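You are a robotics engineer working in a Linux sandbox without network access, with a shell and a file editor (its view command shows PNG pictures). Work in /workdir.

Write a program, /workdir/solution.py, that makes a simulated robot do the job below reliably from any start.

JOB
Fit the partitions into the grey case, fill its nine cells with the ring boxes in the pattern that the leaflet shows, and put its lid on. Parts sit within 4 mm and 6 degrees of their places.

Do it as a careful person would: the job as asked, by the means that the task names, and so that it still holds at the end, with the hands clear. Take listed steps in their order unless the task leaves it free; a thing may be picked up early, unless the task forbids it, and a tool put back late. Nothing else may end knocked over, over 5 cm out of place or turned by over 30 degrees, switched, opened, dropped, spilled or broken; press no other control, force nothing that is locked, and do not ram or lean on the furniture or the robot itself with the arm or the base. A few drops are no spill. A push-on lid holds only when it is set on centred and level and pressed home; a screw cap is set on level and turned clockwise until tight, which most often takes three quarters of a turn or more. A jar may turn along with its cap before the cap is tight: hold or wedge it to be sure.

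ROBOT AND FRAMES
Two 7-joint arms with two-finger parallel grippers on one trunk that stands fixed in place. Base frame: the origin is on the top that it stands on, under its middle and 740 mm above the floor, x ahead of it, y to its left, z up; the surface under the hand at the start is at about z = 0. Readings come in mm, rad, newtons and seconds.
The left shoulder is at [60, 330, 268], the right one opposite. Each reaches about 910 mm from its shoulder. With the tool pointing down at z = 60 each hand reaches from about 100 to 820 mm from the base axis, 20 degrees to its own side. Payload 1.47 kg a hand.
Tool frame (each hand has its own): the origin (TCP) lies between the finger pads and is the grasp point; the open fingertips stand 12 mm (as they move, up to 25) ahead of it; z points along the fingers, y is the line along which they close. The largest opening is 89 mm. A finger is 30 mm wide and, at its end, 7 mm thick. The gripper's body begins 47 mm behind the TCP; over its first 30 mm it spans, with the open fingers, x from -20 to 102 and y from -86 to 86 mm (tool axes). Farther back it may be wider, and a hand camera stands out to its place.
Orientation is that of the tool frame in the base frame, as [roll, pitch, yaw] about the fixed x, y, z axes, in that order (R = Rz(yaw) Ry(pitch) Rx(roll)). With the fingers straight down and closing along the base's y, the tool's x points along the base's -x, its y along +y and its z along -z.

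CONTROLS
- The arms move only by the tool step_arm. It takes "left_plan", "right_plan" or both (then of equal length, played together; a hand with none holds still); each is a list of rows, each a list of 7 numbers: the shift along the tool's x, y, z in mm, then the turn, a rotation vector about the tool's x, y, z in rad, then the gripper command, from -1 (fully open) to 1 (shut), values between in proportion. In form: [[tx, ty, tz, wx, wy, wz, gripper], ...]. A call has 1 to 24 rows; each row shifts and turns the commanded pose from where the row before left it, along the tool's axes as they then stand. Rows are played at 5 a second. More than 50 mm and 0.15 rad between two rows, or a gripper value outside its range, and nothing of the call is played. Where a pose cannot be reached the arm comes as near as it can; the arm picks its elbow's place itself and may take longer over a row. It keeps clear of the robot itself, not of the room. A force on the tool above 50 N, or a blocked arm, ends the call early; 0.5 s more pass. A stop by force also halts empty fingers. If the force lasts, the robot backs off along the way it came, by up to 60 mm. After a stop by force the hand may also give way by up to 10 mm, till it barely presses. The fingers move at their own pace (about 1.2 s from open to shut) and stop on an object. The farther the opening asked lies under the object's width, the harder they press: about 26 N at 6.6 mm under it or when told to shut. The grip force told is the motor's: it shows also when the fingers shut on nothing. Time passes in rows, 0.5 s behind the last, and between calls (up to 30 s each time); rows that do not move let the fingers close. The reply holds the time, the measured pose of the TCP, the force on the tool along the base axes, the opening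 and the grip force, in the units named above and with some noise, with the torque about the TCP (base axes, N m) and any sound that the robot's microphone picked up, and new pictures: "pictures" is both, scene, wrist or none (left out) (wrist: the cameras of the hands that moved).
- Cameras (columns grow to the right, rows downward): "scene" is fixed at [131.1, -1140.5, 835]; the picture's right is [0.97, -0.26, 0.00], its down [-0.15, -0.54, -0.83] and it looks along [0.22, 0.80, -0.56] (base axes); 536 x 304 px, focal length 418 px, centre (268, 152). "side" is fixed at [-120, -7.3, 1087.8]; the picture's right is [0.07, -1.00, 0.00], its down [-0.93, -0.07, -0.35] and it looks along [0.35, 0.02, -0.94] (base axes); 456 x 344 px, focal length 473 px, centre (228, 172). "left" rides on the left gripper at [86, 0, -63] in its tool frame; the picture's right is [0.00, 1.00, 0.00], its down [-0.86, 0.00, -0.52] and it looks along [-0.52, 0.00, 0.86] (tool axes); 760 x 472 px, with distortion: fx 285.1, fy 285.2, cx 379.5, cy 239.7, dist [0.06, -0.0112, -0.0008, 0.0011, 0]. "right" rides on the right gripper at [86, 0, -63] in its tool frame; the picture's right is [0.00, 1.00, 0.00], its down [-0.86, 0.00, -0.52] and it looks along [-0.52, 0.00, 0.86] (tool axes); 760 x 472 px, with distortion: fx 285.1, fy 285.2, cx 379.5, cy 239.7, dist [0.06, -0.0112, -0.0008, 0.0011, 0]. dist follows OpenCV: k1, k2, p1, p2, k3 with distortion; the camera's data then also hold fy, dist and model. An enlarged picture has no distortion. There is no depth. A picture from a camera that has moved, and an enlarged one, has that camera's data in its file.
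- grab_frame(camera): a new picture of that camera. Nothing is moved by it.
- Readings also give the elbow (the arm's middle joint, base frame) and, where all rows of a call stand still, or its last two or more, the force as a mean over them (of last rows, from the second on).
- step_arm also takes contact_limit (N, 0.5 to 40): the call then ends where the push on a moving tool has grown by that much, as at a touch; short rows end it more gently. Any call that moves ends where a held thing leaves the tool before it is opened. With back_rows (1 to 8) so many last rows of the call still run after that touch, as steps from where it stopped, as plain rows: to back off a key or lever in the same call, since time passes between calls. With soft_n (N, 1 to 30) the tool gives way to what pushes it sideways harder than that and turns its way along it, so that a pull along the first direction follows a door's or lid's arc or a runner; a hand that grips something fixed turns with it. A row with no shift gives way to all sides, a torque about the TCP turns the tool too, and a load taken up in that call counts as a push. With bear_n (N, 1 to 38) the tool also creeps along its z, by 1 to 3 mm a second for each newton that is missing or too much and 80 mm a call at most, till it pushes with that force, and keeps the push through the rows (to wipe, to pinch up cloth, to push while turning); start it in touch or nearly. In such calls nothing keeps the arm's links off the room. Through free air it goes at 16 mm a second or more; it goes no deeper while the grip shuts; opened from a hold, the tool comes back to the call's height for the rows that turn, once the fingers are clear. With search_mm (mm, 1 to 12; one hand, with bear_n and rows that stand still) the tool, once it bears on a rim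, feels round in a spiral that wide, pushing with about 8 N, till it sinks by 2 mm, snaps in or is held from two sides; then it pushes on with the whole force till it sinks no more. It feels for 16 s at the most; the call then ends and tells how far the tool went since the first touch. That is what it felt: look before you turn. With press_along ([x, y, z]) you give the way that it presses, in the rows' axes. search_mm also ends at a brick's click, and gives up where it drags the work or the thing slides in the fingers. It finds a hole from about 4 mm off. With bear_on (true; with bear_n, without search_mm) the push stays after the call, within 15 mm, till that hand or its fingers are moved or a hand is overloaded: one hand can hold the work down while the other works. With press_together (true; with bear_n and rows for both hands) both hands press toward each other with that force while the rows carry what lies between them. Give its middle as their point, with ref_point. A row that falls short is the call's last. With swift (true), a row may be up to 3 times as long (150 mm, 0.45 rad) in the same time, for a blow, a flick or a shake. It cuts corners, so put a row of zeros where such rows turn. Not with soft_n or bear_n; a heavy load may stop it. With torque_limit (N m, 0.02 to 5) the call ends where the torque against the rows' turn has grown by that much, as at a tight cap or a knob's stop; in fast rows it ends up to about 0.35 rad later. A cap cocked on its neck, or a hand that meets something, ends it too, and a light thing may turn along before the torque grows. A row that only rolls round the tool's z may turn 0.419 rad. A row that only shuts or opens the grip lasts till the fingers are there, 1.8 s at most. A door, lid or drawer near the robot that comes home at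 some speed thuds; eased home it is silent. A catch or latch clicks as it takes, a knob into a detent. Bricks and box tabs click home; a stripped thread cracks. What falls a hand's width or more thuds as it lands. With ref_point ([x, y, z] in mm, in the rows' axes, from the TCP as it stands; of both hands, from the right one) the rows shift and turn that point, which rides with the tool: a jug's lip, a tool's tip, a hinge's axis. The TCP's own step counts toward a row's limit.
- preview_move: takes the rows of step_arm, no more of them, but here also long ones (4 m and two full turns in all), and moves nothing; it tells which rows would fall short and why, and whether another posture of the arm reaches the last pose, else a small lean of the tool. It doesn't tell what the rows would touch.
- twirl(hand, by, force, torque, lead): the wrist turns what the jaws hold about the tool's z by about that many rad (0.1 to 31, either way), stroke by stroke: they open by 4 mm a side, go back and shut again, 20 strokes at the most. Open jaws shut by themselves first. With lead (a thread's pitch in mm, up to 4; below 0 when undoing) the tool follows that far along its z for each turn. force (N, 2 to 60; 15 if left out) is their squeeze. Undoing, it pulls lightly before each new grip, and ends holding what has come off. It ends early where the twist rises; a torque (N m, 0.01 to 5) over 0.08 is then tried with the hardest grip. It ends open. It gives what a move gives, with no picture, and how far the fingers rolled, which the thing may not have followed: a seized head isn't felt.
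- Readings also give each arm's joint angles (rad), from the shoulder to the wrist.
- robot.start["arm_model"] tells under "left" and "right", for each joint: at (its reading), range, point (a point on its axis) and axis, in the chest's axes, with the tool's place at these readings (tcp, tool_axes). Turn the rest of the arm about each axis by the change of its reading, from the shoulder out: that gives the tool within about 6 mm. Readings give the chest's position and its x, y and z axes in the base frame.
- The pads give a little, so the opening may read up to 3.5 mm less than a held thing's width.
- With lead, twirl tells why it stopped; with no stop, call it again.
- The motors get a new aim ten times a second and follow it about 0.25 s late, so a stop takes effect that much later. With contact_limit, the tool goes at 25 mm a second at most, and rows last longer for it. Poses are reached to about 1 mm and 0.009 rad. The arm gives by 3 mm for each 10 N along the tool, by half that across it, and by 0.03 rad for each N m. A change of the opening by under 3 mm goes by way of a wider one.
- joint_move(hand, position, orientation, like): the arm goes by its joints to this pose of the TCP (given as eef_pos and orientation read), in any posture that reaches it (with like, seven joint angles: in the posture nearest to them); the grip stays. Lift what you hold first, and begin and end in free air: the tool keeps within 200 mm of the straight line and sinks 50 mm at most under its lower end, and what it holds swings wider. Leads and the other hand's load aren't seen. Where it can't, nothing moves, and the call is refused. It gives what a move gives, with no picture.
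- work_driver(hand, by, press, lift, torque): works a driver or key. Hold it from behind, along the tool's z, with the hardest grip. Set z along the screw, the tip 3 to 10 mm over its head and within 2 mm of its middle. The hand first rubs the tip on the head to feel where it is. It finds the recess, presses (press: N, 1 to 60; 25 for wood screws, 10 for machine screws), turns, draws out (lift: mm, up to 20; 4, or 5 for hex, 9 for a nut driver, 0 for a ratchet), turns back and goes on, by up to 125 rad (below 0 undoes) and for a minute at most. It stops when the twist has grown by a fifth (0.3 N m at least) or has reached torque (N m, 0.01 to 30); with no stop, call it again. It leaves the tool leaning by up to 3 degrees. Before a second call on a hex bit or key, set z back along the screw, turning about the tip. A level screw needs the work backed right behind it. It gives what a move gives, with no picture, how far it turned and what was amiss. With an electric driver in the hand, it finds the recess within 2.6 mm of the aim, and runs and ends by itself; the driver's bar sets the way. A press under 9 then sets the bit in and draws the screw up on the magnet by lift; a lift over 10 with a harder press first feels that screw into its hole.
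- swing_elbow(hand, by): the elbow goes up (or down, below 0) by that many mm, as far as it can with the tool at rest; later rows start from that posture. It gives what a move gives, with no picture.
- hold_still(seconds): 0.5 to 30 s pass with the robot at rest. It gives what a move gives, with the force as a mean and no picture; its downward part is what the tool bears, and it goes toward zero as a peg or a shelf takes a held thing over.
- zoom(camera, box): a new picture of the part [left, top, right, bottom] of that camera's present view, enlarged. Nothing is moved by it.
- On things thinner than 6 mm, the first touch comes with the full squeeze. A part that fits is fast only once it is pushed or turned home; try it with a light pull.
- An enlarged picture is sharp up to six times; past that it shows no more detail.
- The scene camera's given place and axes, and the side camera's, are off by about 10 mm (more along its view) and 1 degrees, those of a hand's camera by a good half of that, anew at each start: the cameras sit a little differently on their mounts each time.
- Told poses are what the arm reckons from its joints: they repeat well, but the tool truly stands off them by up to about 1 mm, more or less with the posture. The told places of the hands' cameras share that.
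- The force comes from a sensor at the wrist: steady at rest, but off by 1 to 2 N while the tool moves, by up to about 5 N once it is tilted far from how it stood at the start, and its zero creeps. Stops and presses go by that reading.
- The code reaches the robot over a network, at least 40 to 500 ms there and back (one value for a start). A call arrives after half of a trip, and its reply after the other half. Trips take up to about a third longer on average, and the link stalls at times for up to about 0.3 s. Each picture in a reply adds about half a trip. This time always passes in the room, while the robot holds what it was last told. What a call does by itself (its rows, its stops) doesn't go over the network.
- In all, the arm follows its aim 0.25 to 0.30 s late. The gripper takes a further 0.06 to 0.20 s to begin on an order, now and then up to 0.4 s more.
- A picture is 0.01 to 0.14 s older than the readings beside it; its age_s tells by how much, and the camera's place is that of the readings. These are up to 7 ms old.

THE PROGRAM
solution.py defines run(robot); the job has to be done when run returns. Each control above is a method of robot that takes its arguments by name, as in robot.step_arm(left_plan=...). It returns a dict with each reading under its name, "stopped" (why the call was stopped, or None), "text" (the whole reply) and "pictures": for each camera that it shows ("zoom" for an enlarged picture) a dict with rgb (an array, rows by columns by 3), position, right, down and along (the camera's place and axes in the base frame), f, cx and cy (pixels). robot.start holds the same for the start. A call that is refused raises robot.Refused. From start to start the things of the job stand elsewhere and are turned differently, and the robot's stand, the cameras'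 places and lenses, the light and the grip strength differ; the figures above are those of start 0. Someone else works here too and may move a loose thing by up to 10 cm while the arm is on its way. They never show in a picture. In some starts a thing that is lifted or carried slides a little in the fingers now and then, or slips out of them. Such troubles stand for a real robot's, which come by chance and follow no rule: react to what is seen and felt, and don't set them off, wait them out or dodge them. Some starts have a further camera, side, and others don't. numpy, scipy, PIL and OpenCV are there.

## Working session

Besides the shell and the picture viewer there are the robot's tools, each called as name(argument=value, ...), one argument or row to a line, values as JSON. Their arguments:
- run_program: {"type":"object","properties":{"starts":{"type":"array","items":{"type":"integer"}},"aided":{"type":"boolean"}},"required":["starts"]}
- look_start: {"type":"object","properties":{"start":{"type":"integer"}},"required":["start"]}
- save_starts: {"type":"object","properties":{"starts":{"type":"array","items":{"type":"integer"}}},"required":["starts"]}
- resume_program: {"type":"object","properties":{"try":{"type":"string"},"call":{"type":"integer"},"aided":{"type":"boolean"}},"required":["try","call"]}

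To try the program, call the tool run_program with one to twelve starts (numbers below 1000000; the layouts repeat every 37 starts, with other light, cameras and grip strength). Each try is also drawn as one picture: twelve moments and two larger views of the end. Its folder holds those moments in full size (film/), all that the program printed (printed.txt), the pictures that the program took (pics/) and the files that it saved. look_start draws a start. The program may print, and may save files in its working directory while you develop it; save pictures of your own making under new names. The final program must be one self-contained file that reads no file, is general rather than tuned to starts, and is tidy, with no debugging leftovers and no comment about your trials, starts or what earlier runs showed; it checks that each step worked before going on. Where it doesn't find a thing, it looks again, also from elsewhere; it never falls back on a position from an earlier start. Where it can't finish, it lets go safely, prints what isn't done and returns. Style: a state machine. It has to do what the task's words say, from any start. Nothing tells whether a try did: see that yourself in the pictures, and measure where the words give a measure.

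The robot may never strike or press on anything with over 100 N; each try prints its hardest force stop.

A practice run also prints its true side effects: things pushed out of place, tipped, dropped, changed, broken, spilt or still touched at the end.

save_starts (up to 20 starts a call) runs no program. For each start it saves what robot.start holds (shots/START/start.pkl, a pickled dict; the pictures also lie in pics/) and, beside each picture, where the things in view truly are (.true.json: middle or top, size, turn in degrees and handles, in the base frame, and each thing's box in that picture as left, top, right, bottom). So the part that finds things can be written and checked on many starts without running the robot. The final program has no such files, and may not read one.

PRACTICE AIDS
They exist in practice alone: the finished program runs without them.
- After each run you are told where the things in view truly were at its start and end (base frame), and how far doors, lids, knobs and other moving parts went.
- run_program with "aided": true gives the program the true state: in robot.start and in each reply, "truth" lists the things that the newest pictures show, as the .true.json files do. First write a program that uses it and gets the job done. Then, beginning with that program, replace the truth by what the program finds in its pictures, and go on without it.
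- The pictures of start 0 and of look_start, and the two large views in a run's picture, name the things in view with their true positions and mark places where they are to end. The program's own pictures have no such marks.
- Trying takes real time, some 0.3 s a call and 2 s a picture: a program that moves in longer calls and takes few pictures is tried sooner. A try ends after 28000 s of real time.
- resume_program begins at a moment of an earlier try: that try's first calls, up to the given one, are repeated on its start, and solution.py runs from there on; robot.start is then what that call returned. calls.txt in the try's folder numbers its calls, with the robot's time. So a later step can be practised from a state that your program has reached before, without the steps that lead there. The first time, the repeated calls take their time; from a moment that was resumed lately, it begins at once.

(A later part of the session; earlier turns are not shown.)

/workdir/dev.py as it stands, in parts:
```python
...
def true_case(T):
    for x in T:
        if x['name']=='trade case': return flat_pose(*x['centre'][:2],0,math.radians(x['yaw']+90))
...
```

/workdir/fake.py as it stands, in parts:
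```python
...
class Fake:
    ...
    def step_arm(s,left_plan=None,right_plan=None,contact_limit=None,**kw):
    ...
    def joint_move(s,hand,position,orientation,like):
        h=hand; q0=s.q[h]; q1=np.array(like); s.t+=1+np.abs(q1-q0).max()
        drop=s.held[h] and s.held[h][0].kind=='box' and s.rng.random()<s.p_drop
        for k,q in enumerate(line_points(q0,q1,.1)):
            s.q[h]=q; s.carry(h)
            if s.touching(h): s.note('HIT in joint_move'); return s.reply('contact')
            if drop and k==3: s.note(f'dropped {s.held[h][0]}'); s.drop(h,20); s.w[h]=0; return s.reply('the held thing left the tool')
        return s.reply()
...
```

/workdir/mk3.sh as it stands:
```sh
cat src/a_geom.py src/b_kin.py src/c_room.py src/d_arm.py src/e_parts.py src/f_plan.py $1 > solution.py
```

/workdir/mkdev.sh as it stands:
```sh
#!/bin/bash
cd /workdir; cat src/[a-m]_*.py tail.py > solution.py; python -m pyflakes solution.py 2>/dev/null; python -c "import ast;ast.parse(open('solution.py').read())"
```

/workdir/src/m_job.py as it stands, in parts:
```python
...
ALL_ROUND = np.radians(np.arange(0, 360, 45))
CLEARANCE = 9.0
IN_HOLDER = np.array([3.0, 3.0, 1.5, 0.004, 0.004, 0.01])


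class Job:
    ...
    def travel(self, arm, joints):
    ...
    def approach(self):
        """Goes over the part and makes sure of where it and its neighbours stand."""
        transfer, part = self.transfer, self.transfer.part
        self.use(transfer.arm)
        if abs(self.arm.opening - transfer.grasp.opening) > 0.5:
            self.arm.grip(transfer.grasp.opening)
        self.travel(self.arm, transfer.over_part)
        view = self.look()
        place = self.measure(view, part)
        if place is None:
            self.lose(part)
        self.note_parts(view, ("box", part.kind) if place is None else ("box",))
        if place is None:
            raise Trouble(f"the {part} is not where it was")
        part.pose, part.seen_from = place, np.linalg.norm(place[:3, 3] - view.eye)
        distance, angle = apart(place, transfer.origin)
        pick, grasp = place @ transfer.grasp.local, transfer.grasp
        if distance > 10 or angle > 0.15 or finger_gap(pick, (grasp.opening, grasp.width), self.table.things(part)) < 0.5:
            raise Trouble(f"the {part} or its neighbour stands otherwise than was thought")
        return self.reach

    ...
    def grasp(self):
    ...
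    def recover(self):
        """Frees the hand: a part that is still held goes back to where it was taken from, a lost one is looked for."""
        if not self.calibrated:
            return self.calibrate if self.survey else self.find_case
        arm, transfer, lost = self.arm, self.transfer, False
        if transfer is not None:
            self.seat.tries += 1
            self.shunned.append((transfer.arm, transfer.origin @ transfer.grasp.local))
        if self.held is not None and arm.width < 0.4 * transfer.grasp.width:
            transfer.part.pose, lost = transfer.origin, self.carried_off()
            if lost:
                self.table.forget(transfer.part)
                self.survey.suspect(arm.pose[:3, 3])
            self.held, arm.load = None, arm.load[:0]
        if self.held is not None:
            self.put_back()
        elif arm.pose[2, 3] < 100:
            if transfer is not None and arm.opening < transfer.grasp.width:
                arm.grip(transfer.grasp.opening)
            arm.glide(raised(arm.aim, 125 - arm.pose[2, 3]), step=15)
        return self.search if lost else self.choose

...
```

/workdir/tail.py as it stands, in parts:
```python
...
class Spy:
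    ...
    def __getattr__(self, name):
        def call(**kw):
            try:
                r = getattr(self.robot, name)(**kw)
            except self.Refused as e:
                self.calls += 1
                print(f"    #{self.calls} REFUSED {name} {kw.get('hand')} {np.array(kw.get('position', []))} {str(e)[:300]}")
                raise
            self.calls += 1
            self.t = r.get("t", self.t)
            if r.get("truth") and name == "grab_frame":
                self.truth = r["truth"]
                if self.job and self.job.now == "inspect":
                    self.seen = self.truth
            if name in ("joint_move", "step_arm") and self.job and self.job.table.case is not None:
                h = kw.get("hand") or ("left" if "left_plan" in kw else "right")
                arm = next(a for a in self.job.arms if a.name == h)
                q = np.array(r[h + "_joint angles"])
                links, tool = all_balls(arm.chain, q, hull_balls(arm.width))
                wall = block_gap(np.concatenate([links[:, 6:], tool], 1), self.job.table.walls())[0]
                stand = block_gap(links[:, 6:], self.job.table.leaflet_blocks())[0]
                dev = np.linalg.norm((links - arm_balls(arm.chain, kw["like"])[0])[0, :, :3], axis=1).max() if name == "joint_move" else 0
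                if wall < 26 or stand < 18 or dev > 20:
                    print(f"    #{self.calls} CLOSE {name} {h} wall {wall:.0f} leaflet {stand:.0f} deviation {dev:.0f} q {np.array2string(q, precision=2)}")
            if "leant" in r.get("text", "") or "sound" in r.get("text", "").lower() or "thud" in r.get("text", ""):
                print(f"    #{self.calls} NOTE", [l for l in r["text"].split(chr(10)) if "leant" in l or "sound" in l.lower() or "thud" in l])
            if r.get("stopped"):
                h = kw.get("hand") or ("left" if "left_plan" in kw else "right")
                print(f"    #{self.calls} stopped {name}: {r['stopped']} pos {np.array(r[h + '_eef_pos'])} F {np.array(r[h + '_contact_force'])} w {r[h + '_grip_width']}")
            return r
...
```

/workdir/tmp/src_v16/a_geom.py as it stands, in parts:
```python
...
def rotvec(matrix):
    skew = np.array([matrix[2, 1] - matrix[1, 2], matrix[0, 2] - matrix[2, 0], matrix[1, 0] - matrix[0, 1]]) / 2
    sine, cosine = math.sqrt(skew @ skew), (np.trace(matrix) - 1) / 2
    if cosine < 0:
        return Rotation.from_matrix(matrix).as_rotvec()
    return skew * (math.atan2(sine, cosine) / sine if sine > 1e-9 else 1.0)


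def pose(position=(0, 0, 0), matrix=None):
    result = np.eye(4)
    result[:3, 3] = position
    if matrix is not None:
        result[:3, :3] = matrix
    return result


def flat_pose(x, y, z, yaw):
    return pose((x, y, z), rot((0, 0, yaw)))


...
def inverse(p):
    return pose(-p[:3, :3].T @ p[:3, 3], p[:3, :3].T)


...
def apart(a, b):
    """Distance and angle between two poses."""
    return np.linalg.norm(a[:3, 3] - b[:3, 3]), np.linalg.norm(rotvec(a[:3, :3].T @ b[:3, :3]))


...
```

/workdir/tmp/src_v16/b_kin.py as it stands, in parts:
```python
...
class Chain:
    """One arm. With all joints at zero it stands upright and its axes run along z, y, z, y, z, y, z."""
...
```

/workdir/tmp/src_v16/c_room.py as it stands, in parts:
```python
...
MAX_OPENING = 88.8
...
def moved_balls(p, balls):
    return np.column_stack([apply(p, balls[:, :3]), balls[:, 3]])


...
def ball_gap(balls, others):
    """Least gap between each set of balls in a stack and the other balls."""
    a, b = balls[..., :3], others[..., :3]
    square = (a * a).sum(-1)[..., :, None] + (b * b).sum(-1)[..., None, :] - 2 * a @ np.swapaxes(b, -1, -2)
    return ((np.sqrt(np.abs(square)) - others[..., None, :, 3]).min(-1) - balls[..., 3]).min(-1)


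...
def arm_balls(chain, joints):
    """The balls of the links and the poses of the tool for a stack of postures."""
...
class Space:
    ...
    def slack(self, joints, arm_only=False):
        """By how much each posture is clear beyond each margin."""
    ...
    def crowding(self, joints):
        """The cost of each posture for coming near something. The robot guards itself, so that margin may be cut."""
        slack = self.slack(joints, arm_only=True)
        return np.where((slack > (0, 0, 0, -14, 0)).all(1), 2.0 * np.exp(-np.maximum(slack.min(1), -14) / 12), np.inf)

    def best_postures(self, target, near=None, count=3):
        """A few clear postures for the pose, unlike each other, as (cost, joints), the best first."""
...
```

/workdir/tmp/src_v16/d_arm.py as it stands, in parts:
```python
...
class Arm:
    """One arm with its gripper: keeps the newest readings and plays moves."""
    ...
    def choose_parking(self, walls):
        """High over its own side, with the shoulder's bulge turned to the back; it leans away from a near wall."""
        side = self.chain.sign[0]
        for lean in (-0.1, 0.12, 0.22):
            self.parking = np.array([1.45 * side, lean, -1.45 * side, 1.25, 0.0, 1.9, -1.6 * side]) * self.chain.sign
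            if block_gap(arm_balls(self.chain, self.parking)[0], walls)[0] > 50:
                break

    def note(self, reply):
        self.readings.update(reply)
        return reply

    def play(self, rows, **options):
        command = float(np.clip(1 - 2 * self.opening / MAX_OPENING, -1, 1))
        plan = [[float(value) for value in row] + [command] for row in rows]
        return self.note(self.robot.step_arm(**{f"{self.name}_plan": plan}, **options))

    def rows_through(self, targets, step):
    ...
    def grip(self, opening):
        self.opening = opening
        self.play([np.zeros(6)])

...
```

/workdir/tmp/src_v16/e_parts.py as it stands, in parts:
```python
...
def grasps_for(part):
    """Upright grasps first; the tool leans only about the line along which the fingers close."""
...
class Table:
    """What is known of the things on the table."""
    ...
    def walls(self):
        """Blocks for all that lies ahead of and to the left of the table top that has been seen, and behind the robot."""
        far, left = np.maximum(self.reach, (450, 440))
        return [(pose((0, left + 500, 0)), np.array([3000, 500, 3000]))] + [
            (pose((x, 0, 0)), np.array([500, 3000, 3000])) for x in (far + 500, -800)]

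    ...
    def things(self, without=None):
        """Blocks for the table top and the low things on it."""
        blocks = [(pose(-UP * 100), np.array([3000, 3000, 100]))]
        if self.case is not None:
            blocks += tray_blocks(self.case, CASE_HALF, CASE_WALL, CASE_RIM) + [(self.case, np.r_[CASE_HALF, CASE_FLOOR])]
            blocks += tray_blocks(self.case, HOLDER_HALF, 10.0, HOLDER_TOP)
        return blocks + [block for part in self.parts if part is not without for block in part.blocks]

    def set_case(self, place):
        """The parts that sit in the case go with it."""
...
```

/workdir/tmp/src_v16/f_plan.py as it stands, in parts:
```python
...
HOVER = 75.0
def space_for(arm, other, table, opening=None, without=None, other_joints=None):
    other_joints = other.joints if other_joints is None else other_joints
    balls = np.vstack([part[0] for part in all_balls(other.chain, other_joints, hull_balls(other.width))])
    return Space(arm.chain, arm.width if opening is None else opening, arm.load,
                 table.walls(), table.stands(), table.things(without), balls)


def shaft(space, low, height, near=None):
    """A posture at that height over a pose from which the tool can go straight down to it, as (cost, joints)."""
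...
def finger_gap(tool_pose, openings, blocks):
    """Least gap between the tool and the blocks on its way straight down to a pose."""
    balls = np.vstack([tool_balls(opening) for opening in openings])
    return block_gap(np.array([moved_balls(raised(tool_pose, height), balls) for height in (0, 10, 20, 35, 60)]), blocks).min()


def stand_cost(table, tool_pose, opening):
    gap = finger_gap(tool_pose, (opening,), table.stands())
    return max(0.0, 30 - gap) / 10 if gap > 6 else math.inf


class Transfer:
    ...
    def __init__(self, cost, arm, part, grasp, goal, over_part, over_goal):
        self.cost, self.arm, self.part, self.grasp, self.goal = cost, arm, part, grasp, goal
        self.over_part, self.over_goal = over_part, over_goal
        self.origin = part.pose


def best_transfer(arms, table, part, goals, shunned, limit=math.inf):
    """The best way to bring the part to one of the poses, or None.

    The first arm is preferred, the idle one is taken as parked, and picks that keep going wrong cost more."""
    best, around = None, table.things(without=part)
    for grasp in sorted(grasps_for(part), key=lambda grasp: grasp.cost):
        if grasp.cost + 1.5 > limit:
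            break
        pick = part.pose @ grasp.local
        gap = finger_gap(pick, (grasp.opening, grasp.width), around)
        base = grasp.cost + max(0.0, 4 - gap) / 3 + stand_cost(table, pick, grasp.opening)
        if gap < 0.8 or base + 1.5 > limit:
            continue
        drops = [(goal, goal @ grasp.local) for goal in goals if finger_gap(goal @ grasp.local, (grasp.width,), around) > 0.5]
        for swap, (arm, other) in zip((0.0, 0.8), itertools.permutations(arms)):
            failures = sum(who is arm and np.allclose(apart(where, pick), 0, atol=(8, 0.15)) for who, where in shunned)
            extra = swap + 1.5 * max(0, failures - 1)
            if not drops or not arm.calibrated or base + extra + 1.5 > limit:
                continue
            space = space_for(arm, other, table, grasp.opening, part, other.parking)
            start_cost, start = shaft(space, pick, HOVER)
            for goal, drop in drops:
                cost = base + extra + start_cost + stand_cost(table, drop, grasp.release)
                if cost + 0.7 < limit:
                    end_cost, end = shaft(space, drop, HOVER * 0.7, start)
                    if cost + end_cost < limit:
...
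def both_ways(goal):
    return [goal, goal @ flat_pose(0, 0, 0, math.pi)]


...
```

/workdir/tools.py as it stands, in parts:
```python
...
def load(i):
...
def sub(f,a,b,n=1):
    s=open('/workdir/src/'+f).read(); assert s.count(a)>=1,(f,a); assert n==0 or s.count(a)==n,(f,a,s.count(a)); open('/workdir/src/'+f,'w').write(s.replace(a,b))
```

```bash
cd /workdir && cat > t_guard.py <<'E'
from dev import *
from scipy.optimize import minimize
out,model,chest=pickle.load(open('runs/024_start86/guard.pkl','rb'))
ch={n:Chain(model[n],chest) for n in ('left','right')}
out=[o for o in out if o['slack'][2]-5>o['slack'][3] and o['pick'][0,3]>-20]
ok=np.array(['no clear posture' not in o['text'] for o in out]); op=np.array([o['opening'] for o in out])
foot=[]
for o in out:
    oth='left' if o['arm']=='right' else 'right'
    f=np.vstack([arm_balls(ch[o['arm']],o['q'])[0][0,:7],arm_balls(ch[oth],o['other'])[0][0,:7]])
    foot.append(moved_balls(inverse(o['pick']),f))
foot=np.array(foot)
def hull(p,w):
    side=np.array([(0,p[0]*w/2+p[1],p[2],p[3]),(0,p[4]*w/2+p[5],p[6],p[7]),(0,p[8]*w/2+p[9],p[10],p[11]),(0,p[12],p[13],p[14])])
    return np.vstack([side,side*(1,-1,1,1),[(0,0,-140,p[15]),(p[16],0,p[17],p[18]),(55,0,-115,p[19])]])
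p0=np.array([1,0,12,18, 1,6,-20,20, 0,62,-58,26, 42,-100,40, 44,86,-71,28,25.])
sd=np.array([.3,10,8,6, .3,10,8,6, .3,10,8,6, 10,10,6, 6,8,8,6,6.])
def gaps(p):
    g=np.zeros(len(out))
    for w in (14,48,70):
        g[op==w]=ball_gap(np.broadcast_to(hull(p,w),((op==w).sum(),11,4)),foot[op==w])
    return g-26
def loss(x):
    p=p0+x*sd; pr=0.005+0.955/(1+np.exp(-(gaps(p)+14)/1.2))
    return -np.log(np.where(ok,pr,1-pr)).sum()+0.5*(x**2).sum()
best=min((minimize(loss,np.random.default_rng(k).normal(0,.4,20)*(k>0),method='BFGS') for k in range(6)),key=lambda r:r.fun)
p=p0+best.x*sd; print(best.fun,loss(np.zeros(20)),p)
for P in (p0,p):
    g=gaps(P); print([f"{lo}:{ok[(g>=lo)&(g<lo+3)].sum()}/{((g>=lo)&(g<lo+3)).sum()}" for lo in range(-29,16,3)])
g=gaps(p)
for o,gg,k in zip(out,g,ok):
    if gg>-10 and not k: print(o['arm'],o['opening'],o['pick'][:3,3],o['pick'][:3,0],o['pick'][:3,2],round(gg),o['slack'][:4],o['text'][36:90])
E
python t_guard.py
```

```text
244.33992764767922 380.0320483646411 [   1.22   -6.85   -3.62   35.54    1.      6.    -20.     20.      0.41   49.46  -63.97   24.6    33.73 -100.13   36.67   61.66   92.31  -88.87   26.65   25.02]
['-29:0/0', '-26:4/13', '-23:11/43', '-20:10/43', '-17:26/59', '-14:25/40', '-11:30/47', '-8:42/51', '-5:44/50', '-2:42/46', '1:52/54', '4:41/48', '7:20/25', '10:3/3', '13:4/5']
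['-29:0/11', '-26:0/16', '-23:1/22', '-20:5/35', '-17:15/41', '-14:34/57', '-11:39/52', '-8:41/48', '-5:41/46', '-2:43/48', '1:40/41', '4:43/45', '7:28/29', '10:12/13', '13:10/11']
right 14 [ 240.36 -420.71   25.23] [-0.57  0.7  -0.44] [ 0.28 -0.34 -0.9 ] 3 [199.01  40.68 188.27 -13.4 ] row 1: joint 4 at its end (1 is at the shoulder); shor
right 14 [ 38.14 213.6   47.64] [-0.89 -0.39 -0.24] [ 0.22  0.1  -0.97] -4 [186.11  13.36  84.97 -10.29] row 1: the arm would meet the robot's body; short by 6
right 14 [ 121.95 -111.7   107.51] [0.4  0.7  0.59] [ 0.29  0.51 -0.81] 13 [178.55 108.47  61.72 -22.1 ] row 1: joint 2, 4 at its end (1 is at the shoulder); s
right 14 [ 175.49 -382.32   35.62] [ 0.7  -0.71  0.  ] [ 0.  0. -1.] -9 [213.14  67.43 237.92   5.69] row 1: joint 2, 4 at its end (1 is at the shoulder); s
right 14 [100.51 239.89  92.28] [ 0.65 -0.62 -0.44] [-0.32  0.3  -0.9 ] -7 [204.   107.71 115.07   0.5 ] row 1: the arm would meet the robot's body; short by 4
right 48 [ 176.09 -465.8    29.6 ] [-0.2   0.95 -0.24] [ 0.05 -0.24 -0.97] -1 [210.99  56.62 180.48   0.91] row 1: joint 2, 4 at its end (1 is at the shoulder); s
right 48 [109.93 110.74  44.54] [ 0.2   0.78 -0.59] [-0.14 -0.57 -0.81] 21 [300.04  25.58  64.09  -9.36] row 1: the arm would meet the other arm; short by 3.0 
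right 48 [169.89 364.2   76.55] [ 0.89 -0.39 -0.24] [-0.22  0.1  -0.97] -6 [328.92  18.4   39.     2.13] row 1: the arm would meet the robot's body; short by 1
right 48 [185.81 335.59  35.43] [ 1.   -0.02  0.  ] [ 0.  0. -1.] -9 [223.14  67.24 170.7    7.39] row 1: the arm would meet the other arm; short by 12.0
right 48 [211.31 294.09  32.66] [ 0.17  0.95 -0.24] [-0.04 -0.24 -0.97] 1 [204.8   36.3   14.91  -4.08] row 1: the arm would meet the robot's body; short by 5
right 70 [ 207.7  -317.62   36.55] [-0.35 -0.94  0.  ] [ 0.  0. -1.] -2 [201.42  68.36 166.34  -1.29] row 1: joint 2, 7 at its end (1 is at the shoulder); s
right 70 [ 171.12 -384.45   85.38] [ 0.87  0.23 -0.44] [-0.42 -0.11 -0.9 ] -2 [209.08 100.82 152.92   7.85] row 1: the arm would meet the robot's body; short by 7
right 70 [118.88 145.24 102.98] [-0.21 -0.78  0.59] [-0.15 -0.57 -0.81] -3 [219.03  10.37  61.84  -8.08] row 1: the arm would meet the other arm; short by 5.0 
right 70 [178.51 290.26  62.95] [ 0.99 -0.1   0.  ] [ 0.  0. -1.] -10 [312.99  94.76 204.59   5.37] row 1: the arm would meet the robot's body; short by 6
right 70 [ -1.48 144.43  57.73] [-0.49  0.64 -0.59] [ 0.36 -0.47 -0.81] 10 [ -8.2   58.67  37.62 -23.95] row 1: the arm would meet the other arm; short by 61.0
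right 70 [177.19 266.64  43.35] [-0.91 -0.41  0.  ] [ 0.  0. -1.] -9 [313.84  -8.85 140.2   -7.81] row 1: the arm would meet the robot's body; short by 3
left 14 [ 215.27 -196.23   42.52] [0.43 0.79 0.44] [ 0.21  0.38 -0.9 ] 13 [228.74  18.04 128.46 -15.98] ow 1: the arm would meet the other arm; short by 13.0 
left 14 [146.25 393.14  68.3 ] [ 0.84  0.33 -0.44] [-0.41 -0.16 -0.9 ] -1 [236.7   83.69 194.44   6.67] ow 1: the arm would meet the robot's body; short by 5.
left 14 [234.37 258.49  51.68] [ 0.46 -0.67  0.59] [ 0.33 -0.48 -0.81] -8 [172.52  52.59 202.34 -18.61] ow 1: joint 2, 4 at its end (1 is at the shoulder); sh
left 14 [ 202.83 -188.6    91.79] [0.24 0.77 0.59] [ 0.17  0.56 -0.81] -1 [214.73  33.88  49.86 -17.46] ow 1: the arm would meet the other arm; short by 22.0 
left 14 [180.41 396.15  29.83] [-0.57  0.82  0.  ] [ 0.  0. -1.] -10 [238.48  61.62 271.94 -21.38] ow 1: joint 2, 7 at its end (1 is at the shoulder); sh
left 14 [136.1  238.48  51.25] [-0.71 -0.39  0.59] [-0.52 -0.28 -0.81] -9 [317.37   6.42 179.94 -18.48] ow 1: the arm would meet the robot's body; short by 13
left 48 [139.05 158.47  25.18] [ 0.13  0.89 -0.44] [-0.06 -0.43 -0.9 ] 7 [206.29  40.62 119.37  -9.92] ow 1: the arm would meet the robot's body; short by 98
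left 48 [137.67 415.87 100.87] [ 0.9   0.05 -0.44] [-0.44 -0.02 -0.9 ] -6 [214.05 116.28 182.93   6.57] ow 1: the arm would meet the robot's body; short by 4.
left 48 [ 170.15 -379.52   65.53] [ 0.72  0.54 -0.44] [-0.35 -0.27 -0.9 ] -7 [216.11  80.95 168.23  -5.8 ] ow 1: the arm would meet the robot's body; short by 23
left 48 [163.5  378.38 100.19] [ 0.35  0.73 -0.59] [-0.25 -0.53 -0.81] -5 [277.09 101.04 198.84   5.24] ow 1: the arm would meet the robot's body; short by 5.
left 48 [175.42 162.12  74.73] [ 0.73 -0.35  0.59] [ 0.53 -0.26 -0.81] 4 [107.7   75.66  75.03 -16.51] ow 1: joint 2, 4 at its end (1 is at the shoulder); sh
left 48 [ 13.87 185.7   35.45] [-0.7   0.4  -0.59] [ 0.51 -0.29 -0.81] -7 [ 40.74  36.3   69.79 -12.45] ow 1: the arm would meet the robot's body; short by 23
left 48 [ 175.67 -349.79   82.55] [-0.74 -0.34  0.59] [-0.53 -0.24 -0.81] 0 [237.3   83.43 192.72  -3.63] ow 1: the arm would meet the robot's body; short by 14
left 70 [210.2  350.49  65.39] [ 0.08 -1.    0.  ] [ 0.  0. -1.] -10 [209.84  97.19 223.14 -10.01] ow 1: joint 2, 4 at its end (1 is at the shoulder); sh
left 70 [ 163.7  -208.     36.56] [-0.34  0.73  0.59] [-0.25  0.53 -0.81] -10 [235.16  37.51  38.6  -10.38] ow 1: the arm would meet the robot's body; short by 12
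left 70 [67.32 21.21 36.43] [ 0.65  0.48 -0.59] [-0.47 -0.35 -0.81] 98 [290.97  37.36 -13.89 -23.76] ow 1: the arm would meet the robot's body; short by 11
left 70 [ 24.28 158.1   39.39] [-0.46  0.67 -0.59] [ 0.33 -0.49 -0.81] -2 [90.96 40.24 57.62 -8.54] ow 1: joint 2, 4 at its end (1 is at the shoulder); sh
```

```bash
cd /workdir && cat > t_p12.py <<'E'
from dev import *
s,T=load(12)
class R: start=s
rd=dict(s)
arms=[Arm(R,n,rd) for n in ('right','left')]
t=Table(); t.set_case(true_case(T)); t.reach=np.array([t.case[0,3]+377,t.case[1,3]+595])
t.parts=[p for p in map(true_part,T) if p and p.kind=='box']
lf=[x for x in T if 'leaflet' in x['name']][0]; print(lf['centre'],lf['yaw'])
t.leaflet=flat_pose(lf['centre'][0]-77,lf['centre'][1],0,math.radians(lf['yaw']+90))
for a in arms: a.calibrated=True; a.choose_parking(t.walls())
part=min(t.parts,key=lambda p:np.linalg.norm(p.pose[:2,3]-(121,243))); print(part.pose[:3,3])
seat=t.seats[4+5]; goal=t.case@seat.local
for g in grasps_for(part):
    if g.opening-g.width!=16: continue
    pick=part.pose@g.local
    for arm,other in (arms,arms[::-1]):
        sp=space_for(arm,other,t,g.opening,part,other.parking)
        bp=sp.best_postures(pick)
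        if not bp: continue
        c,q=shaft(sp,pick,HOVER)
        ends=[(round(finger_gap(gl@g.local,(g.width,),t.things(part)),1),round(stand_cost(t,gl@g.local,g.release),1),round(shaft(sp,gl@g.local,HOVER*.7,q)[0],1)) for gl in both_ways(goal)] if q is not None else None
        print(arm.name,g.width,pick[:3,0],'g',round(g.cost,1),'low',round(bp[0][0],1),'shaft',round(c,1),ends)
E
python t_p12.py
```

```text
[588.0, -36.0, 133.0] -84.0
[121. 243.  20.]
right 40.0 [ 0.9   0.02 -0.44] g 2.3 low 6.0 shaft 6.0 [(np.float64(20.6), 0.0, np.float64(1.4)), (np.float64(23.0), 0.0, np.float64(1.0))]
left 40.0 [ 0.9   0.02 -0.44] g 2.3 low 8.1 shaft 8.1 [(np.float64(20.6), 0.0, np.float64(3.0)), (np.float64(23.0), 0.0, np.float64(2.4))]
right 54.0 [-0.01  0.81  0.59] g 4.1 low 5.7 shaft 5.7 [(np.float64(2.9), 0.0, np.float64(2.5)), (np.float64(2.9), 0.0, np.float64(1.7))]
left 54.0 [-0.01  0.81  0.59] g 4.1 low 5.8 shaft inf None
right 40.0 [ 0.81  0.01 -0.59] g 3.1 low 5.6 shaft 5.6 [(np.float64(20.8), 0.0, np.float64(1.4)), (np.float64(25.9), 0.0, np.float64(1.0))]
left 40.0 [ 0.81  0.01 -0.59] g 3.1 low 5.9 shaft 6.2 [(np.float64(20.8), 0.0, inf), (np.float64(25.9), 0.0, np.float64(2.6))]
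right 54.0 [ 0.02 -0.97 -0.24] g 2.2 low 4.8 shaft 4.8 [(np.float64(2.7), 0.0, np.float64(2.8)), (np.float64(2.7), 0.0, np.float64(1.1))]
left 54.0 [ 0.02 -0.97 -0.24] g 2.2 low 7.2 shaft 7.2 [(np.float64(2.7), 0.0, np.float64(2.4)), (np.float64(2.7), 0.0, np.float64(2.2))]
right 40.0 [-0.9  -0.02  0.44] g 2.3 low 6.0 shaft 6.0 [(np.float64(20.6), 0.0, np.float64(1.4)), (np.float64(23.0), 0.0, np.float64(1.6))]
left 40.0 [-0.9  -0.02  0.44] g 2.3 low 8.0 shaft 8.0 [(np.float64(20.6), 0.0, np.float64(3.1)), (np.float64(23.0), 0.0, np.float64(2.4))]
right 54.0 [ 0.02 -0.9  -0.44] g 3.3 low 5.0 shaft 5.0 [(np.float64(2.8), 0.0, np.float64(2.3)), (np.float64(2.8), 0.0, np.float64(1.2))]
left 54.0 [ 0.02 -0.9  -0.44] g 3.3 low 6.1 shaft 6.4 [(np.float64(2.8), 0.0, np.float64(2.3)), (np.float64(2.8), 0.0, np.float64(2.5))]
right 40.0 [-0.81 -0.01  0.59] g 3.1 low 5.6 shaft 5.6 [(np.float64(20.8), 0.0, np.float64(1.6)), (np.float64(25.9), 0.0, np.float64(1.7))]
left 40.0 [-0.81 -0.01  0.59] g 3.1 low 7.1 shaft 7.4 [(np.float64(20.8), 0.0, inf), (np.float64(25.9), 0.0, np.float64(2.2))]
right 54.0 [ 0.01 -0.81 -0.59] g 4.1 low 4.2 shaft 4.2 [(np.float64(2.9), 0.0, np.float64(2.5)), (np.float64(2.9), 0.0, np.float64(1.4))]
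left 54.0 [ 0.01 -0.81 -0.59] g 4.1 low 3.8 shaft 4.5 [(np.float64(2.9), 0.0, np.float64(1.8)), (np.float64(2.9), 0.0, np.float64(1.9))]
```

```bash
cd /workdir && python - <<'E'
from tools import sub
sub('d_arm.py','''    def play(self, rows, **options):
        command = float(np.clip(1 - 2 * self.opening / MAX_OPENING, -1, 1))
        plan = [[float(value) for value in row] + [command] for row in rows]
        return self.note(self.robot.step_arm(**{f"{self.name}_plan": plan}, **options))
''','''    def plan(self, rows):
        command = float(np.clip(1 - 2 * self.opening / MAX_OPENING, -1, 1))
        return {f"{self.name}_plan": [[float(value) for value in row] + [command] for row in rows]}

    def play(self, rows, **options):
        return self.note(self.robot.step_arm(**self.plan(rows), **options))

    def may_reach(self, target):
        """Whether the robot's guard against meeting itself allows the pose in some posture."""
        step = inverse(self.pose) @ target
        reply = self.robot.preview_move(**self.plan([np.r_[step[:3, 3], rotvec(step[:3, :3])]]))
        return "no clear posture" not in reply["text"]
''')
sub('c_room.py','''return np.where((slack > (0, 0, 0, -14, 0)).all(1), 2.0 * np.exp(-np.maximum(slack.min(1), -14) / 12), np.inf)''',
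'''return np.where((slack > (0, 0, 0, -22, 0)).all(1), 2.0 * np.exp(-np.maximum(slack.min(1), -22) / 12), np.inf)''')
sub('f_plan.py','''        self.origin = part.pose

''','''        self.origin = part.pose

    @property
    def attempt(self):
        return self.arm, self.origin @ self.grasp.local, self.grasp.opening


def failures(shunned, arm, pick, opening):
    """How often that arm has failed with much the same pick."""
    return sum(who is arm and wide == opening and np.allclose(apart(where, pick), 0, atol=(6, 0.15))
               for who, where, wide in shunned)

''')
sub('f_plan.py','''            failures = sum(who is arm and np.allclose(apart(where, pick), 0, atol=(8, 0.15)) for who, where in shunned)
            extra = swap + 1.5 * max(0, failures - 1)
''','''            extra = swap + 2 * max(0, failures(shunned, arm, pick, grasp.opening) - 1)
''')
sub('m_job.py','''            self.shunned.append((transfer.arm, transfer.origin @ transfer.grasp.local))''','''            self.shunned.append(transfer.attempt)''')
sub('m_job.py','''            self.arm.grip(transfer.grasp.opening)
        self.travel(self.arm, transfer.over_part)
''','''            self.arm.grip(transfer.grasp.opening)
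        if failures(self.shunned, *transfer.attempt) < BARRED and not self.arm.may_reach(part.pose @ transfer.grasp.local):
            self.shunned += [transfer.attempt] * BARRED
            return self.choose
        self.travel(self.arm, transfer.over_part)
''')
sub('m_job.py','''CLEARANCE = 9.0
''','''CLEARANCE = 9.0
BARRED = 12  # a pick that the robot's guard forbids counts as so many failures
''')
E
grep -n "preview\|def joint_move\|def step_arm\|^class\|^def" fake.py; sed -n 1,200p fake.py
```

```text
9:def col(name,g,i=0):
12:class Refused(Exception): pass
13:class Fake:
114:    def step_arm(s,left_plan=None,right_plan=None,contact_limit=None,**kw):
143:    def joint_move(s,hand,position,orientation,like):
157:def one(i,**kw):
"""Offline stand-in for the robot: kinematics, crude contacts, ray-cast pictures. For logic tests only."""
import os; os.environ['OMP_NUM_THREADS']='1'; os.environ['OPENBLAS_NUM_THREADS']='1'
import sys,copy,io,contextlib
from tools import load,save
G={}
import glob
for f in sorted(glob.glob('/workdir/src/[a-m]_*.py'))+['/workdir/tail.py']: exec(compile(open(f).read(),f,'exec'),globals())
cv2.setNumThreads(1)
def col(name,g,i=0):
    r,b=TINTS[name][i]; return np.array([(g+3)*math.exp(r)-3,g,(g+3)*math.exp(b)-3])
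BOXC=dict(red=col('red',55,1),green=col('green',95,1),blue=col('blue',80,1),yellow=col('yellow',160,1),cream=col('cream',190,1))
class Refused(Exception): pass
class Fake:
    Refused=Refused
    def __init__(s,i,seed=0,p_slip=0,p_move=0,p_drop=0):
        s.rng=np.random.default_rng(seed); s.p_slip,s.p_move,s.p_drop=p_slip,p_move,p_drop
        st,T=load(i); s.start=dict(st); s.t=0; s.parts=[]; s.events=[]
        s.case=flat_pose(315,390,0,0); s.leaf=None
        for x in T:
            n,c,a=x['name'],x['centre'],math.radians(x['yaw'])
            if 'partition' in n: s.parts.append(Part(n.split()[0],flat_pose(*c,a)))
            if 'ring box' in n: s.parts.append(Part('box',flat_pose(*c,a),n.split()[0]))
            if n=='window lid': s.parts.append(Part('lid',flat_pose(c[0],c[1],14,a)))
            if n=='trade case': s.case=flat_pose(*c[:2],0,a+math.pi/2)
            if n=='case leaflet': s.leaf=flat_pose(*c[:2],0,a+math.pi/2)@pose((-94,0,0))
        if s.leaf is None: s.leaf=flat_pose(315+150,390+90,0,0)
        s.rack=flat_pose(*np.mean([p.pose[:2,3] for p in s.parts if p.kind in('long','short')],0),0,0)
        s.far,s.left=s.case[0,3]+377,s.case[1,3]+595
        s.ch={h:Chain(st['arm_model'][h],st['chest position']) for h in('left','right')}
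        s.q={h:np.array(st[h+'_joint angles']) for h in s.ch}; s.w={h:88.8 for h in s.ch}; s.held={h:None for h in s.ch}
        told={h:pose(st[h+'_eef_pos'],Rotation.from_euler('xyz',st[h+'_orientation']).as_matrix()) for h in s.ch}
        s.mount={h:inverse(told[h])@camera_pose(st['pictures'][h]) for h in s.ch}
        s.err={h:nudge(s.rng.normal(0,1,6)*(3,3,4,.006,.006,.006)) for h in s.ch}
        s.pic={h:st['pictures'][h] for h in s.ch}; s.rays={}
        for h,p in s.pic.items():
            u,v=np.meshgrid(np.arange(760),np.arange(472))
            f=cv2.undistortPoints(np.stack([u,v],-1).reshape(-1,1,2).astype(float),np.array([[p['f'],0,p['cx']],[0,p['fy'],p['cy']],[0,0,1]]),np.array(p['dist']))[:,0]
            s.rays[h]=np.column_stack([f,np.ones(len(f))]).reshape(472,760,3).astype(np.float32)
        s.start.update(s.reply()); s.start['pictures']={h:s.render(h) for h in s.ch}; s.start['truth']=s.truth()
    def tool(s,h): return s.ch[h].tool(s.q[h])
    def truth(s):
        nm=lambda p:{'box':f'{p.colour} ring box','lid':'window lid'}.get(p.kind,p.kind+' partition')
        return [dict(name=nm(p),centre=p.pose[:3,3]+UP*10*(p.kind=='lid'),yaw=math.degrees(yaw_of(p.pose))) for p in s.parts]+[dict(name='trade case',centre=s.case[:3,3],yaw=math.degrees(yaw_of(s.case))-90)]
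    def reply(s,stopped=None):
        r=dict(t=s.t,stopped=stopped)
        for h in s.ch:
            T=s.tool(h); r.update({h+'_eef_pos':T[:3,3].round(1),h+'_orientation':Rotation.from_matrix(T[:3,:3]).as_euler('xyz'),h+'_joint angles':s.q[h].copy(),h+'_grip_width':round(s.w[h],1),h+'_contact_force':np.zeros(3),h+'_wrist_torque':np.zeros(3)})
        return r
    def leaf_block(s): return (s.leaf@pose(matrix=rot((0,LEAFLET_LEAN,0)))@pose((2,0,154)),np.array([2,210,154.]))
    def scene(s):
        B=[(pose((s.far-1000,s.left-2000,-20)),np.array([1000,2000,20.]),col('table',100),None),(pose((s.far+50,0,0)),np.array([50,3000,3000.]),np.array([165,167,180.]),None),(pose((0,s.left+50,0)),np.array([3000,50,3000.]),np.array([165,167,180.]),None)]
        B+=[(*b,col('grey',150),None) for b in tray_blocks(s.case,CASE_HALF,3,26)]+[(s.case,np.r_[CASE_HALF-1,3],col('grey',190,1),None)]
        B+=[(*b,col('wood',75,2),None) for b in tray_blocks(s.case,HOLDER_HALF,10,12)]+[(s.rack,np.array([68,58,6.]),col('wood',70,2),None),(*s.leaf_block(),col('grey',190,1),None)]
        for p in s.parts:
            if p.kind=='box': B.append((p.pose,p.half,BOXC[p.colour],p.colour))
            elif p.kind=='lid':
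                B+=[(p.pose@pose((x,y,13)),np.array([a,b,1]),col('grey',125),None) for x,y,a,b in frame_patch(107-16.5,89-16.5,16.5)]
                B+=[(p.pose@pose((x,y,0)),np.array([a,b,13.9]),col('grey',125),None) for x,y,a,b in frame_patch(105,87,2)]
                B+=[(p.pose@pose((0,0,14)),np.array([7,89,.3]),col('red',65,1),None),(*p.blocks[1],col('red',65,1),None)]
            else: B.append((p.pose,p.half,col('card',150,1),None))
        for h in s.ch:
            T=s.tool(h); z=tip_reach(s.w[h])
            for sd in(1,-1): B+=[(T@pose((0,sd*(s.w[h]/2+3.5),z-20)),np.array([15,3.5,20]),np.array([22,22,22.]),None),(T@pose((0,sd*(s.w[h]/2+10),z-45)),np.array([12,8,25]),np.array([22,22,22.]),None)]
        return B
    def render(s,h):
        told=s.tool(h)@s.mount[h]; cam=told@s.err[h]; p=s.pic[h]
        depth=np.full((472,760),1e9,np.float32); img=np.full((472,760,3),90,np.float32)
        for P,half,c,tex in s.scene():
            L=inverse(P)@cam; cs=apply(inverse(L),np.array(list(itertools.product((1,-1),repeat=3)))*half)
            if (cs[:,2]<1).all(): continue
            sl=(slice(None),slice(None))
            if (cs[:,2]>1).all():
                n=np.clip(cs[:,:2]/cs[:,2:],-3,3); px=np.vstack([n,n*(1+0.06*np.minimum((n*n).sum(1,keepdims=True),2))])*p['f']+(p['cx'],p['cy'])
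                lo=np.clip(px.min(0)-12,0,(760,472)).astype(int); hi=np.clip(px.max(0)+12,0,(760,472)).astype(int)
                if (hi<=lo).any(): continue
                sl=(slice(lo[1],hi[1]),slice(lo[0],hi[0]))
            r=s.rays[h][sl]; R=L[:3,:3].astype(np.float32); o=L[:3,3].astype(np.float32); half=half.astype(np.float32)
            d=[r[...,0]*R[k,0]+r[...,1]*R[k,1]+R[k,2]+1e-9 for k in range(3)]
            en=[(-np.sign(d[k])*half[k]-o[k])/d[k] for k in range(3)]; lv=[(np.sign(d[k])*half[k]-o[k])/d[k] for k in range(3)]
            t=np.maximum(np.maximum(en[0],en[1]),en[2]); hit=(t<np.minimum(np.minimum(lv[0],lv[1]),lv[2]))&(t>1)&(t<depth[sl])
            if not hit.any(): continue
            top=(t==en[2])[hit]; sh=np.where(top,1,np.where((t==en[0])[hit],.7,.6)) if half[2]<100 else np.ones(len(top))
            C=c*sh[:,None]
            if tex:
                x,y=np.abs(o[0]+t*d[0])[hit],np.abs(o[1]+t*d[1])[hit]; fp=(t[hit]/285)
                ink_=np.maximum(np.clip(.5+(.6-np.abs(np.maximum(x-21.5,y-14.5)))/fp,0,1),np.clip(.5+(1-x/5.8-y/6.8)*4.4/fp,0,1))*top*(o[2]>0)
                C=C+(np.array([110,85,40.] if tex in('cream','yellow') else [225,185,90.])-C)*ink_[:,None]
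            img[sl][hit]=C; depth[sl][hit]=t[hit]
        img=np.clip(cv2.GaussianBlur(img,(0,0),.6)+s.rng.normal(0,1.5,img.shape),0,255).astype(np.uint8); s.last=img
        return dict(p,rgb=img,position=told[:3,3],right=told[:3,0],down=told[:3,1],along=told[:3,2])
    def grab_frame(s,camera): s.t+=.3; return dict(t=s.t,stopped=None,pictures={camera:s.render(camera)},truth=s.truth())
    def level(s,p):
        loc=apply(inverse(s.case),p.pose[:3,3])
        if (np.abs(loc[:2])<CASE_HALF).all(): return 31 if p.kind=='lid' else p.half[2]+3
        return p.half[2]+6*bool(p.kind in('long','short') and (np.abs(p.pose[:2,3]-s.rack[:2,3])<70).all())
    def note(s,x): s.events.append(x); print('    !! '+x)
    def touching(s,h):
        T=s.tool(h); hp=s.held[h] and s.held[h][0]
        tb=Table(); tb.case=s.case; tb.parts=s.parts
        balls=moved_balls(T,tool_balls(s.w[h]))
        if block_gap(np.vstack([balls,arm_balls(s.ch[h],s.q[h])[0][0]]),[s.leaf_block()])<0: s.note('LEAFLET HIT')
        if hp and hp.pose[2,3]<s.level(hp)-.01: return True
        if block_gap(balls,tb.things(hp))<-.7: return True
    def carry(s,h):
        if s.held[h]: s.held[h][0].pose=s.tool(h)@s.held[h][1]
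    def drop(s,h,scatter=0):
        p=s.held[h][0]; s.held[h]=None; p.pose=levelled(p.pose,s.level(p))
        if scatter: s.shove(p,scatter)
    def shove(s,p,r):
        for k in range(200):
            a=s.rng.uniform(0,7); new=shifted(p.pose,(r+k/2)*np.array([math.cos(a),math.sin(a),0]))@flat_pose(0,0,0,s.rng.normal(0,.3)); new[2,3]=p.half[2]
            tb=Table(); tb.case=s.case; tb.parts=s.parts; tb.leaflet=s.leaf
            if block_gap(moved_balls(new,block_balls(p.half)),tb.things(p)[1:]+tb.leaflet_blocks()+[(s.case,np.r_[HOLDER_HALF,50]),(s.rack,np.array([70,60,50]))])>8 and np.hypot(new[0,3]-60,abs(new[1,3])-330)>110: p.pose=new; return
    def step_arm(s,left_plan=None,right_plan=None,contact_limit=None,**kw):
        h='left' if left_plan else 'right'; rows=np.array(left_plan or right_plan); aim=s.tool(h); s.t+=.7
        assert len(rows)<=24 and np.linalg.norm(rows[:,:3],axis=1).max()<=50 and np.linalg.norm(rows[:,3:6],axis=1).max()<=.15
        if not s.held[h] and len(rows)>5 and rows[:,2].sum()>40 and s.rng.random()<s.p_move:
            p=min(s.parts,key=lambda p:apart(p.pose,aim)[0])
            if p.kind in('box','lid') and s.level(p)==p.half[2]: s.shove(p,60); s.note(f'moved {p} to {p.pose[:2,3]}')
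        slip=s.held[h] and rows[:,2].sum()<-50 and s.rng.random()<s.p_slip
        for k,row in enumerate(rows):
            s.t+=.2; want=(1-row[6])/2*88.8
            if s.held[h] and want>s.w[h]: s.drop(h)
            if not s.held[h]:
                T=s.tool(h); old=s.w[h]; s.w[h]=want
                for p in s.parts if want<old else []:
                    loc=inverse(T)@p.pose; P,half=p.blocks[-1]; half=np.array([34,11,10]) if p.kind=='lid' else half
                    ax=np.abs(loc[1,:3]).argmax()
                    if want<2*half[ax]<old+1 and block_gap(np.array([[*apply(T,(x,0,tip_reach(2*half[ax])-3)),0] for x in(-12,0,12)]),[(P,half)])<0:
                        fix=np.cross(loc[:3,ax]*np.sign(loc[1,ax]),(0,1,0)); loc=pose(loc[:3,3]*(1,0,1),rot(fix)@loc[:3,:3])
                        s.held[h]=(p,loc); s.w[h]=2*half[ax]-.3; break
            n=max(1,int(np.linalg.norm(row[:3])/(1 if contact_limit and aim[2,3]<75 else 10)))
            for j in range(1,n+1):
                q=s.ch[h].follow(s.q[h],aim@nudge(row[:6]*j/n))
                if q is None: s.note('out of reach'); return s.reply()
                before=s.tool(h)[2,3]; s.q[h]=q; s.carry(h)
                if s.touching(h) and (s.tool(h)[2,3]<before-.05 or not contact_limit and s.tool(h)[2,3]<before+.05 and row[:6].any()):
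                    if not contact_limit: s.note('HARD CONTACT')
                    return s.reply('contact')
            aim=aim@nudge(row[:6])
            if slip and k==3: s.note(f'slip {s.held[h][0]}'); s.drop(h); s.w[h]=0; return s.reply('the held thing left the tool')
        return s.reply()
    def joint_move(s,hand,position,orientation,like):
        h=hand; q0=s.q[h]; q1=np.array(like); s.t+=1+np.abs(q1-q0).max()
        drop=s.held[h] and s.held[h][0].kind=='box' and s.rng.random()<s.p_drop
        for k,q in enumerate(line_points(q0,q1,.1)):
            s.q[h]=q; s.carry(h)
            if s.touching(h): s.note('HIT in joint_move'); return s.reply('contact')
            if drop and k==3: s.note(f'dropped {s.held[h][0]}'); s.drop(h,20); s.w[h]=0; return s.reply('the held thing left the tool')
        return s.reply()
    def verdict(s):
        ok=0
        for seat in seats_in_order():
            g=s.case@seat.local
            ok+=any(seat.takes(p) and np.allclose(apart(turned_like(p.pose,g),g),0,atol=(4,.105)) for p in s.parts)
        return ok
def one(i,**kw):
    f=Fake(i,**kw); buf=io.StringIO(); t0=time.time(); spy=Spy(f); LOG.clear(); job=spy.job=DevJob(spy)
    with contextlib.redirect_stdout(buf):
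        try: job.run()
        except Exception: print(traceback.format_exc()); f.events.append('CRASH')
    open(f'/workdir/tmp/fake{i}.txt','w').write(buf.getvalue())
    tr=[l for l in buf.getvalue().split('\n') if l and l[0] not in ' [']
    print(i,'seated',f.verdict(),f't {f.t:.0f} pics {spy.pics} real {time.time()-t0:.0f}',f.events[:8],tr[:8],flush=True)
    return f,job
if __name__=='__main__':
    kw=eval('dict('+sys.argv[2]+')') if len(sys.argv)>2 else {}
    for i in eval(sys.argv[1]): f,job=one(i,**kw)
    save('fake.png',f.start['pictures']['right']['rgb'])
```

```bash
cd /workdir && python - <<'E'
s=open('fake.py').read()
s=s.replace("    def joint_move(s,hand","    def preview_move(s,**kw): return dict(text='every row is in reach',stopped=None)\n    def joint_move(s,hand")
open('fake.py','w').write(s)
s=open('tail.py').read()
s=s.replace('''            if r.get("stopped"):''','''            if name == "preview_move" and "no clear" in r["text"]:
                print(f"    #{self.calls} NOTE preview", r["text"][:200])
            if name == "step_arm" and "out of reach" in r.get("text", ""):
                print(f"    #{self.calls} NOTE", [l for l in r["text"].split(chr(10)) if "out of reach" in l])
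            if r.get("stopped"):''')
open('tail.py','w').write(s)
E
./mkdev.sh; (nohup python fake.py "[0,3,5,8,12,16,20,24,30,33]" "p_slip=0.1,p_move=0.1,p_drop=0.08,seed=1" > tmp/fake_tr.txt 2>&1 &)
```

```text
(no output)
```

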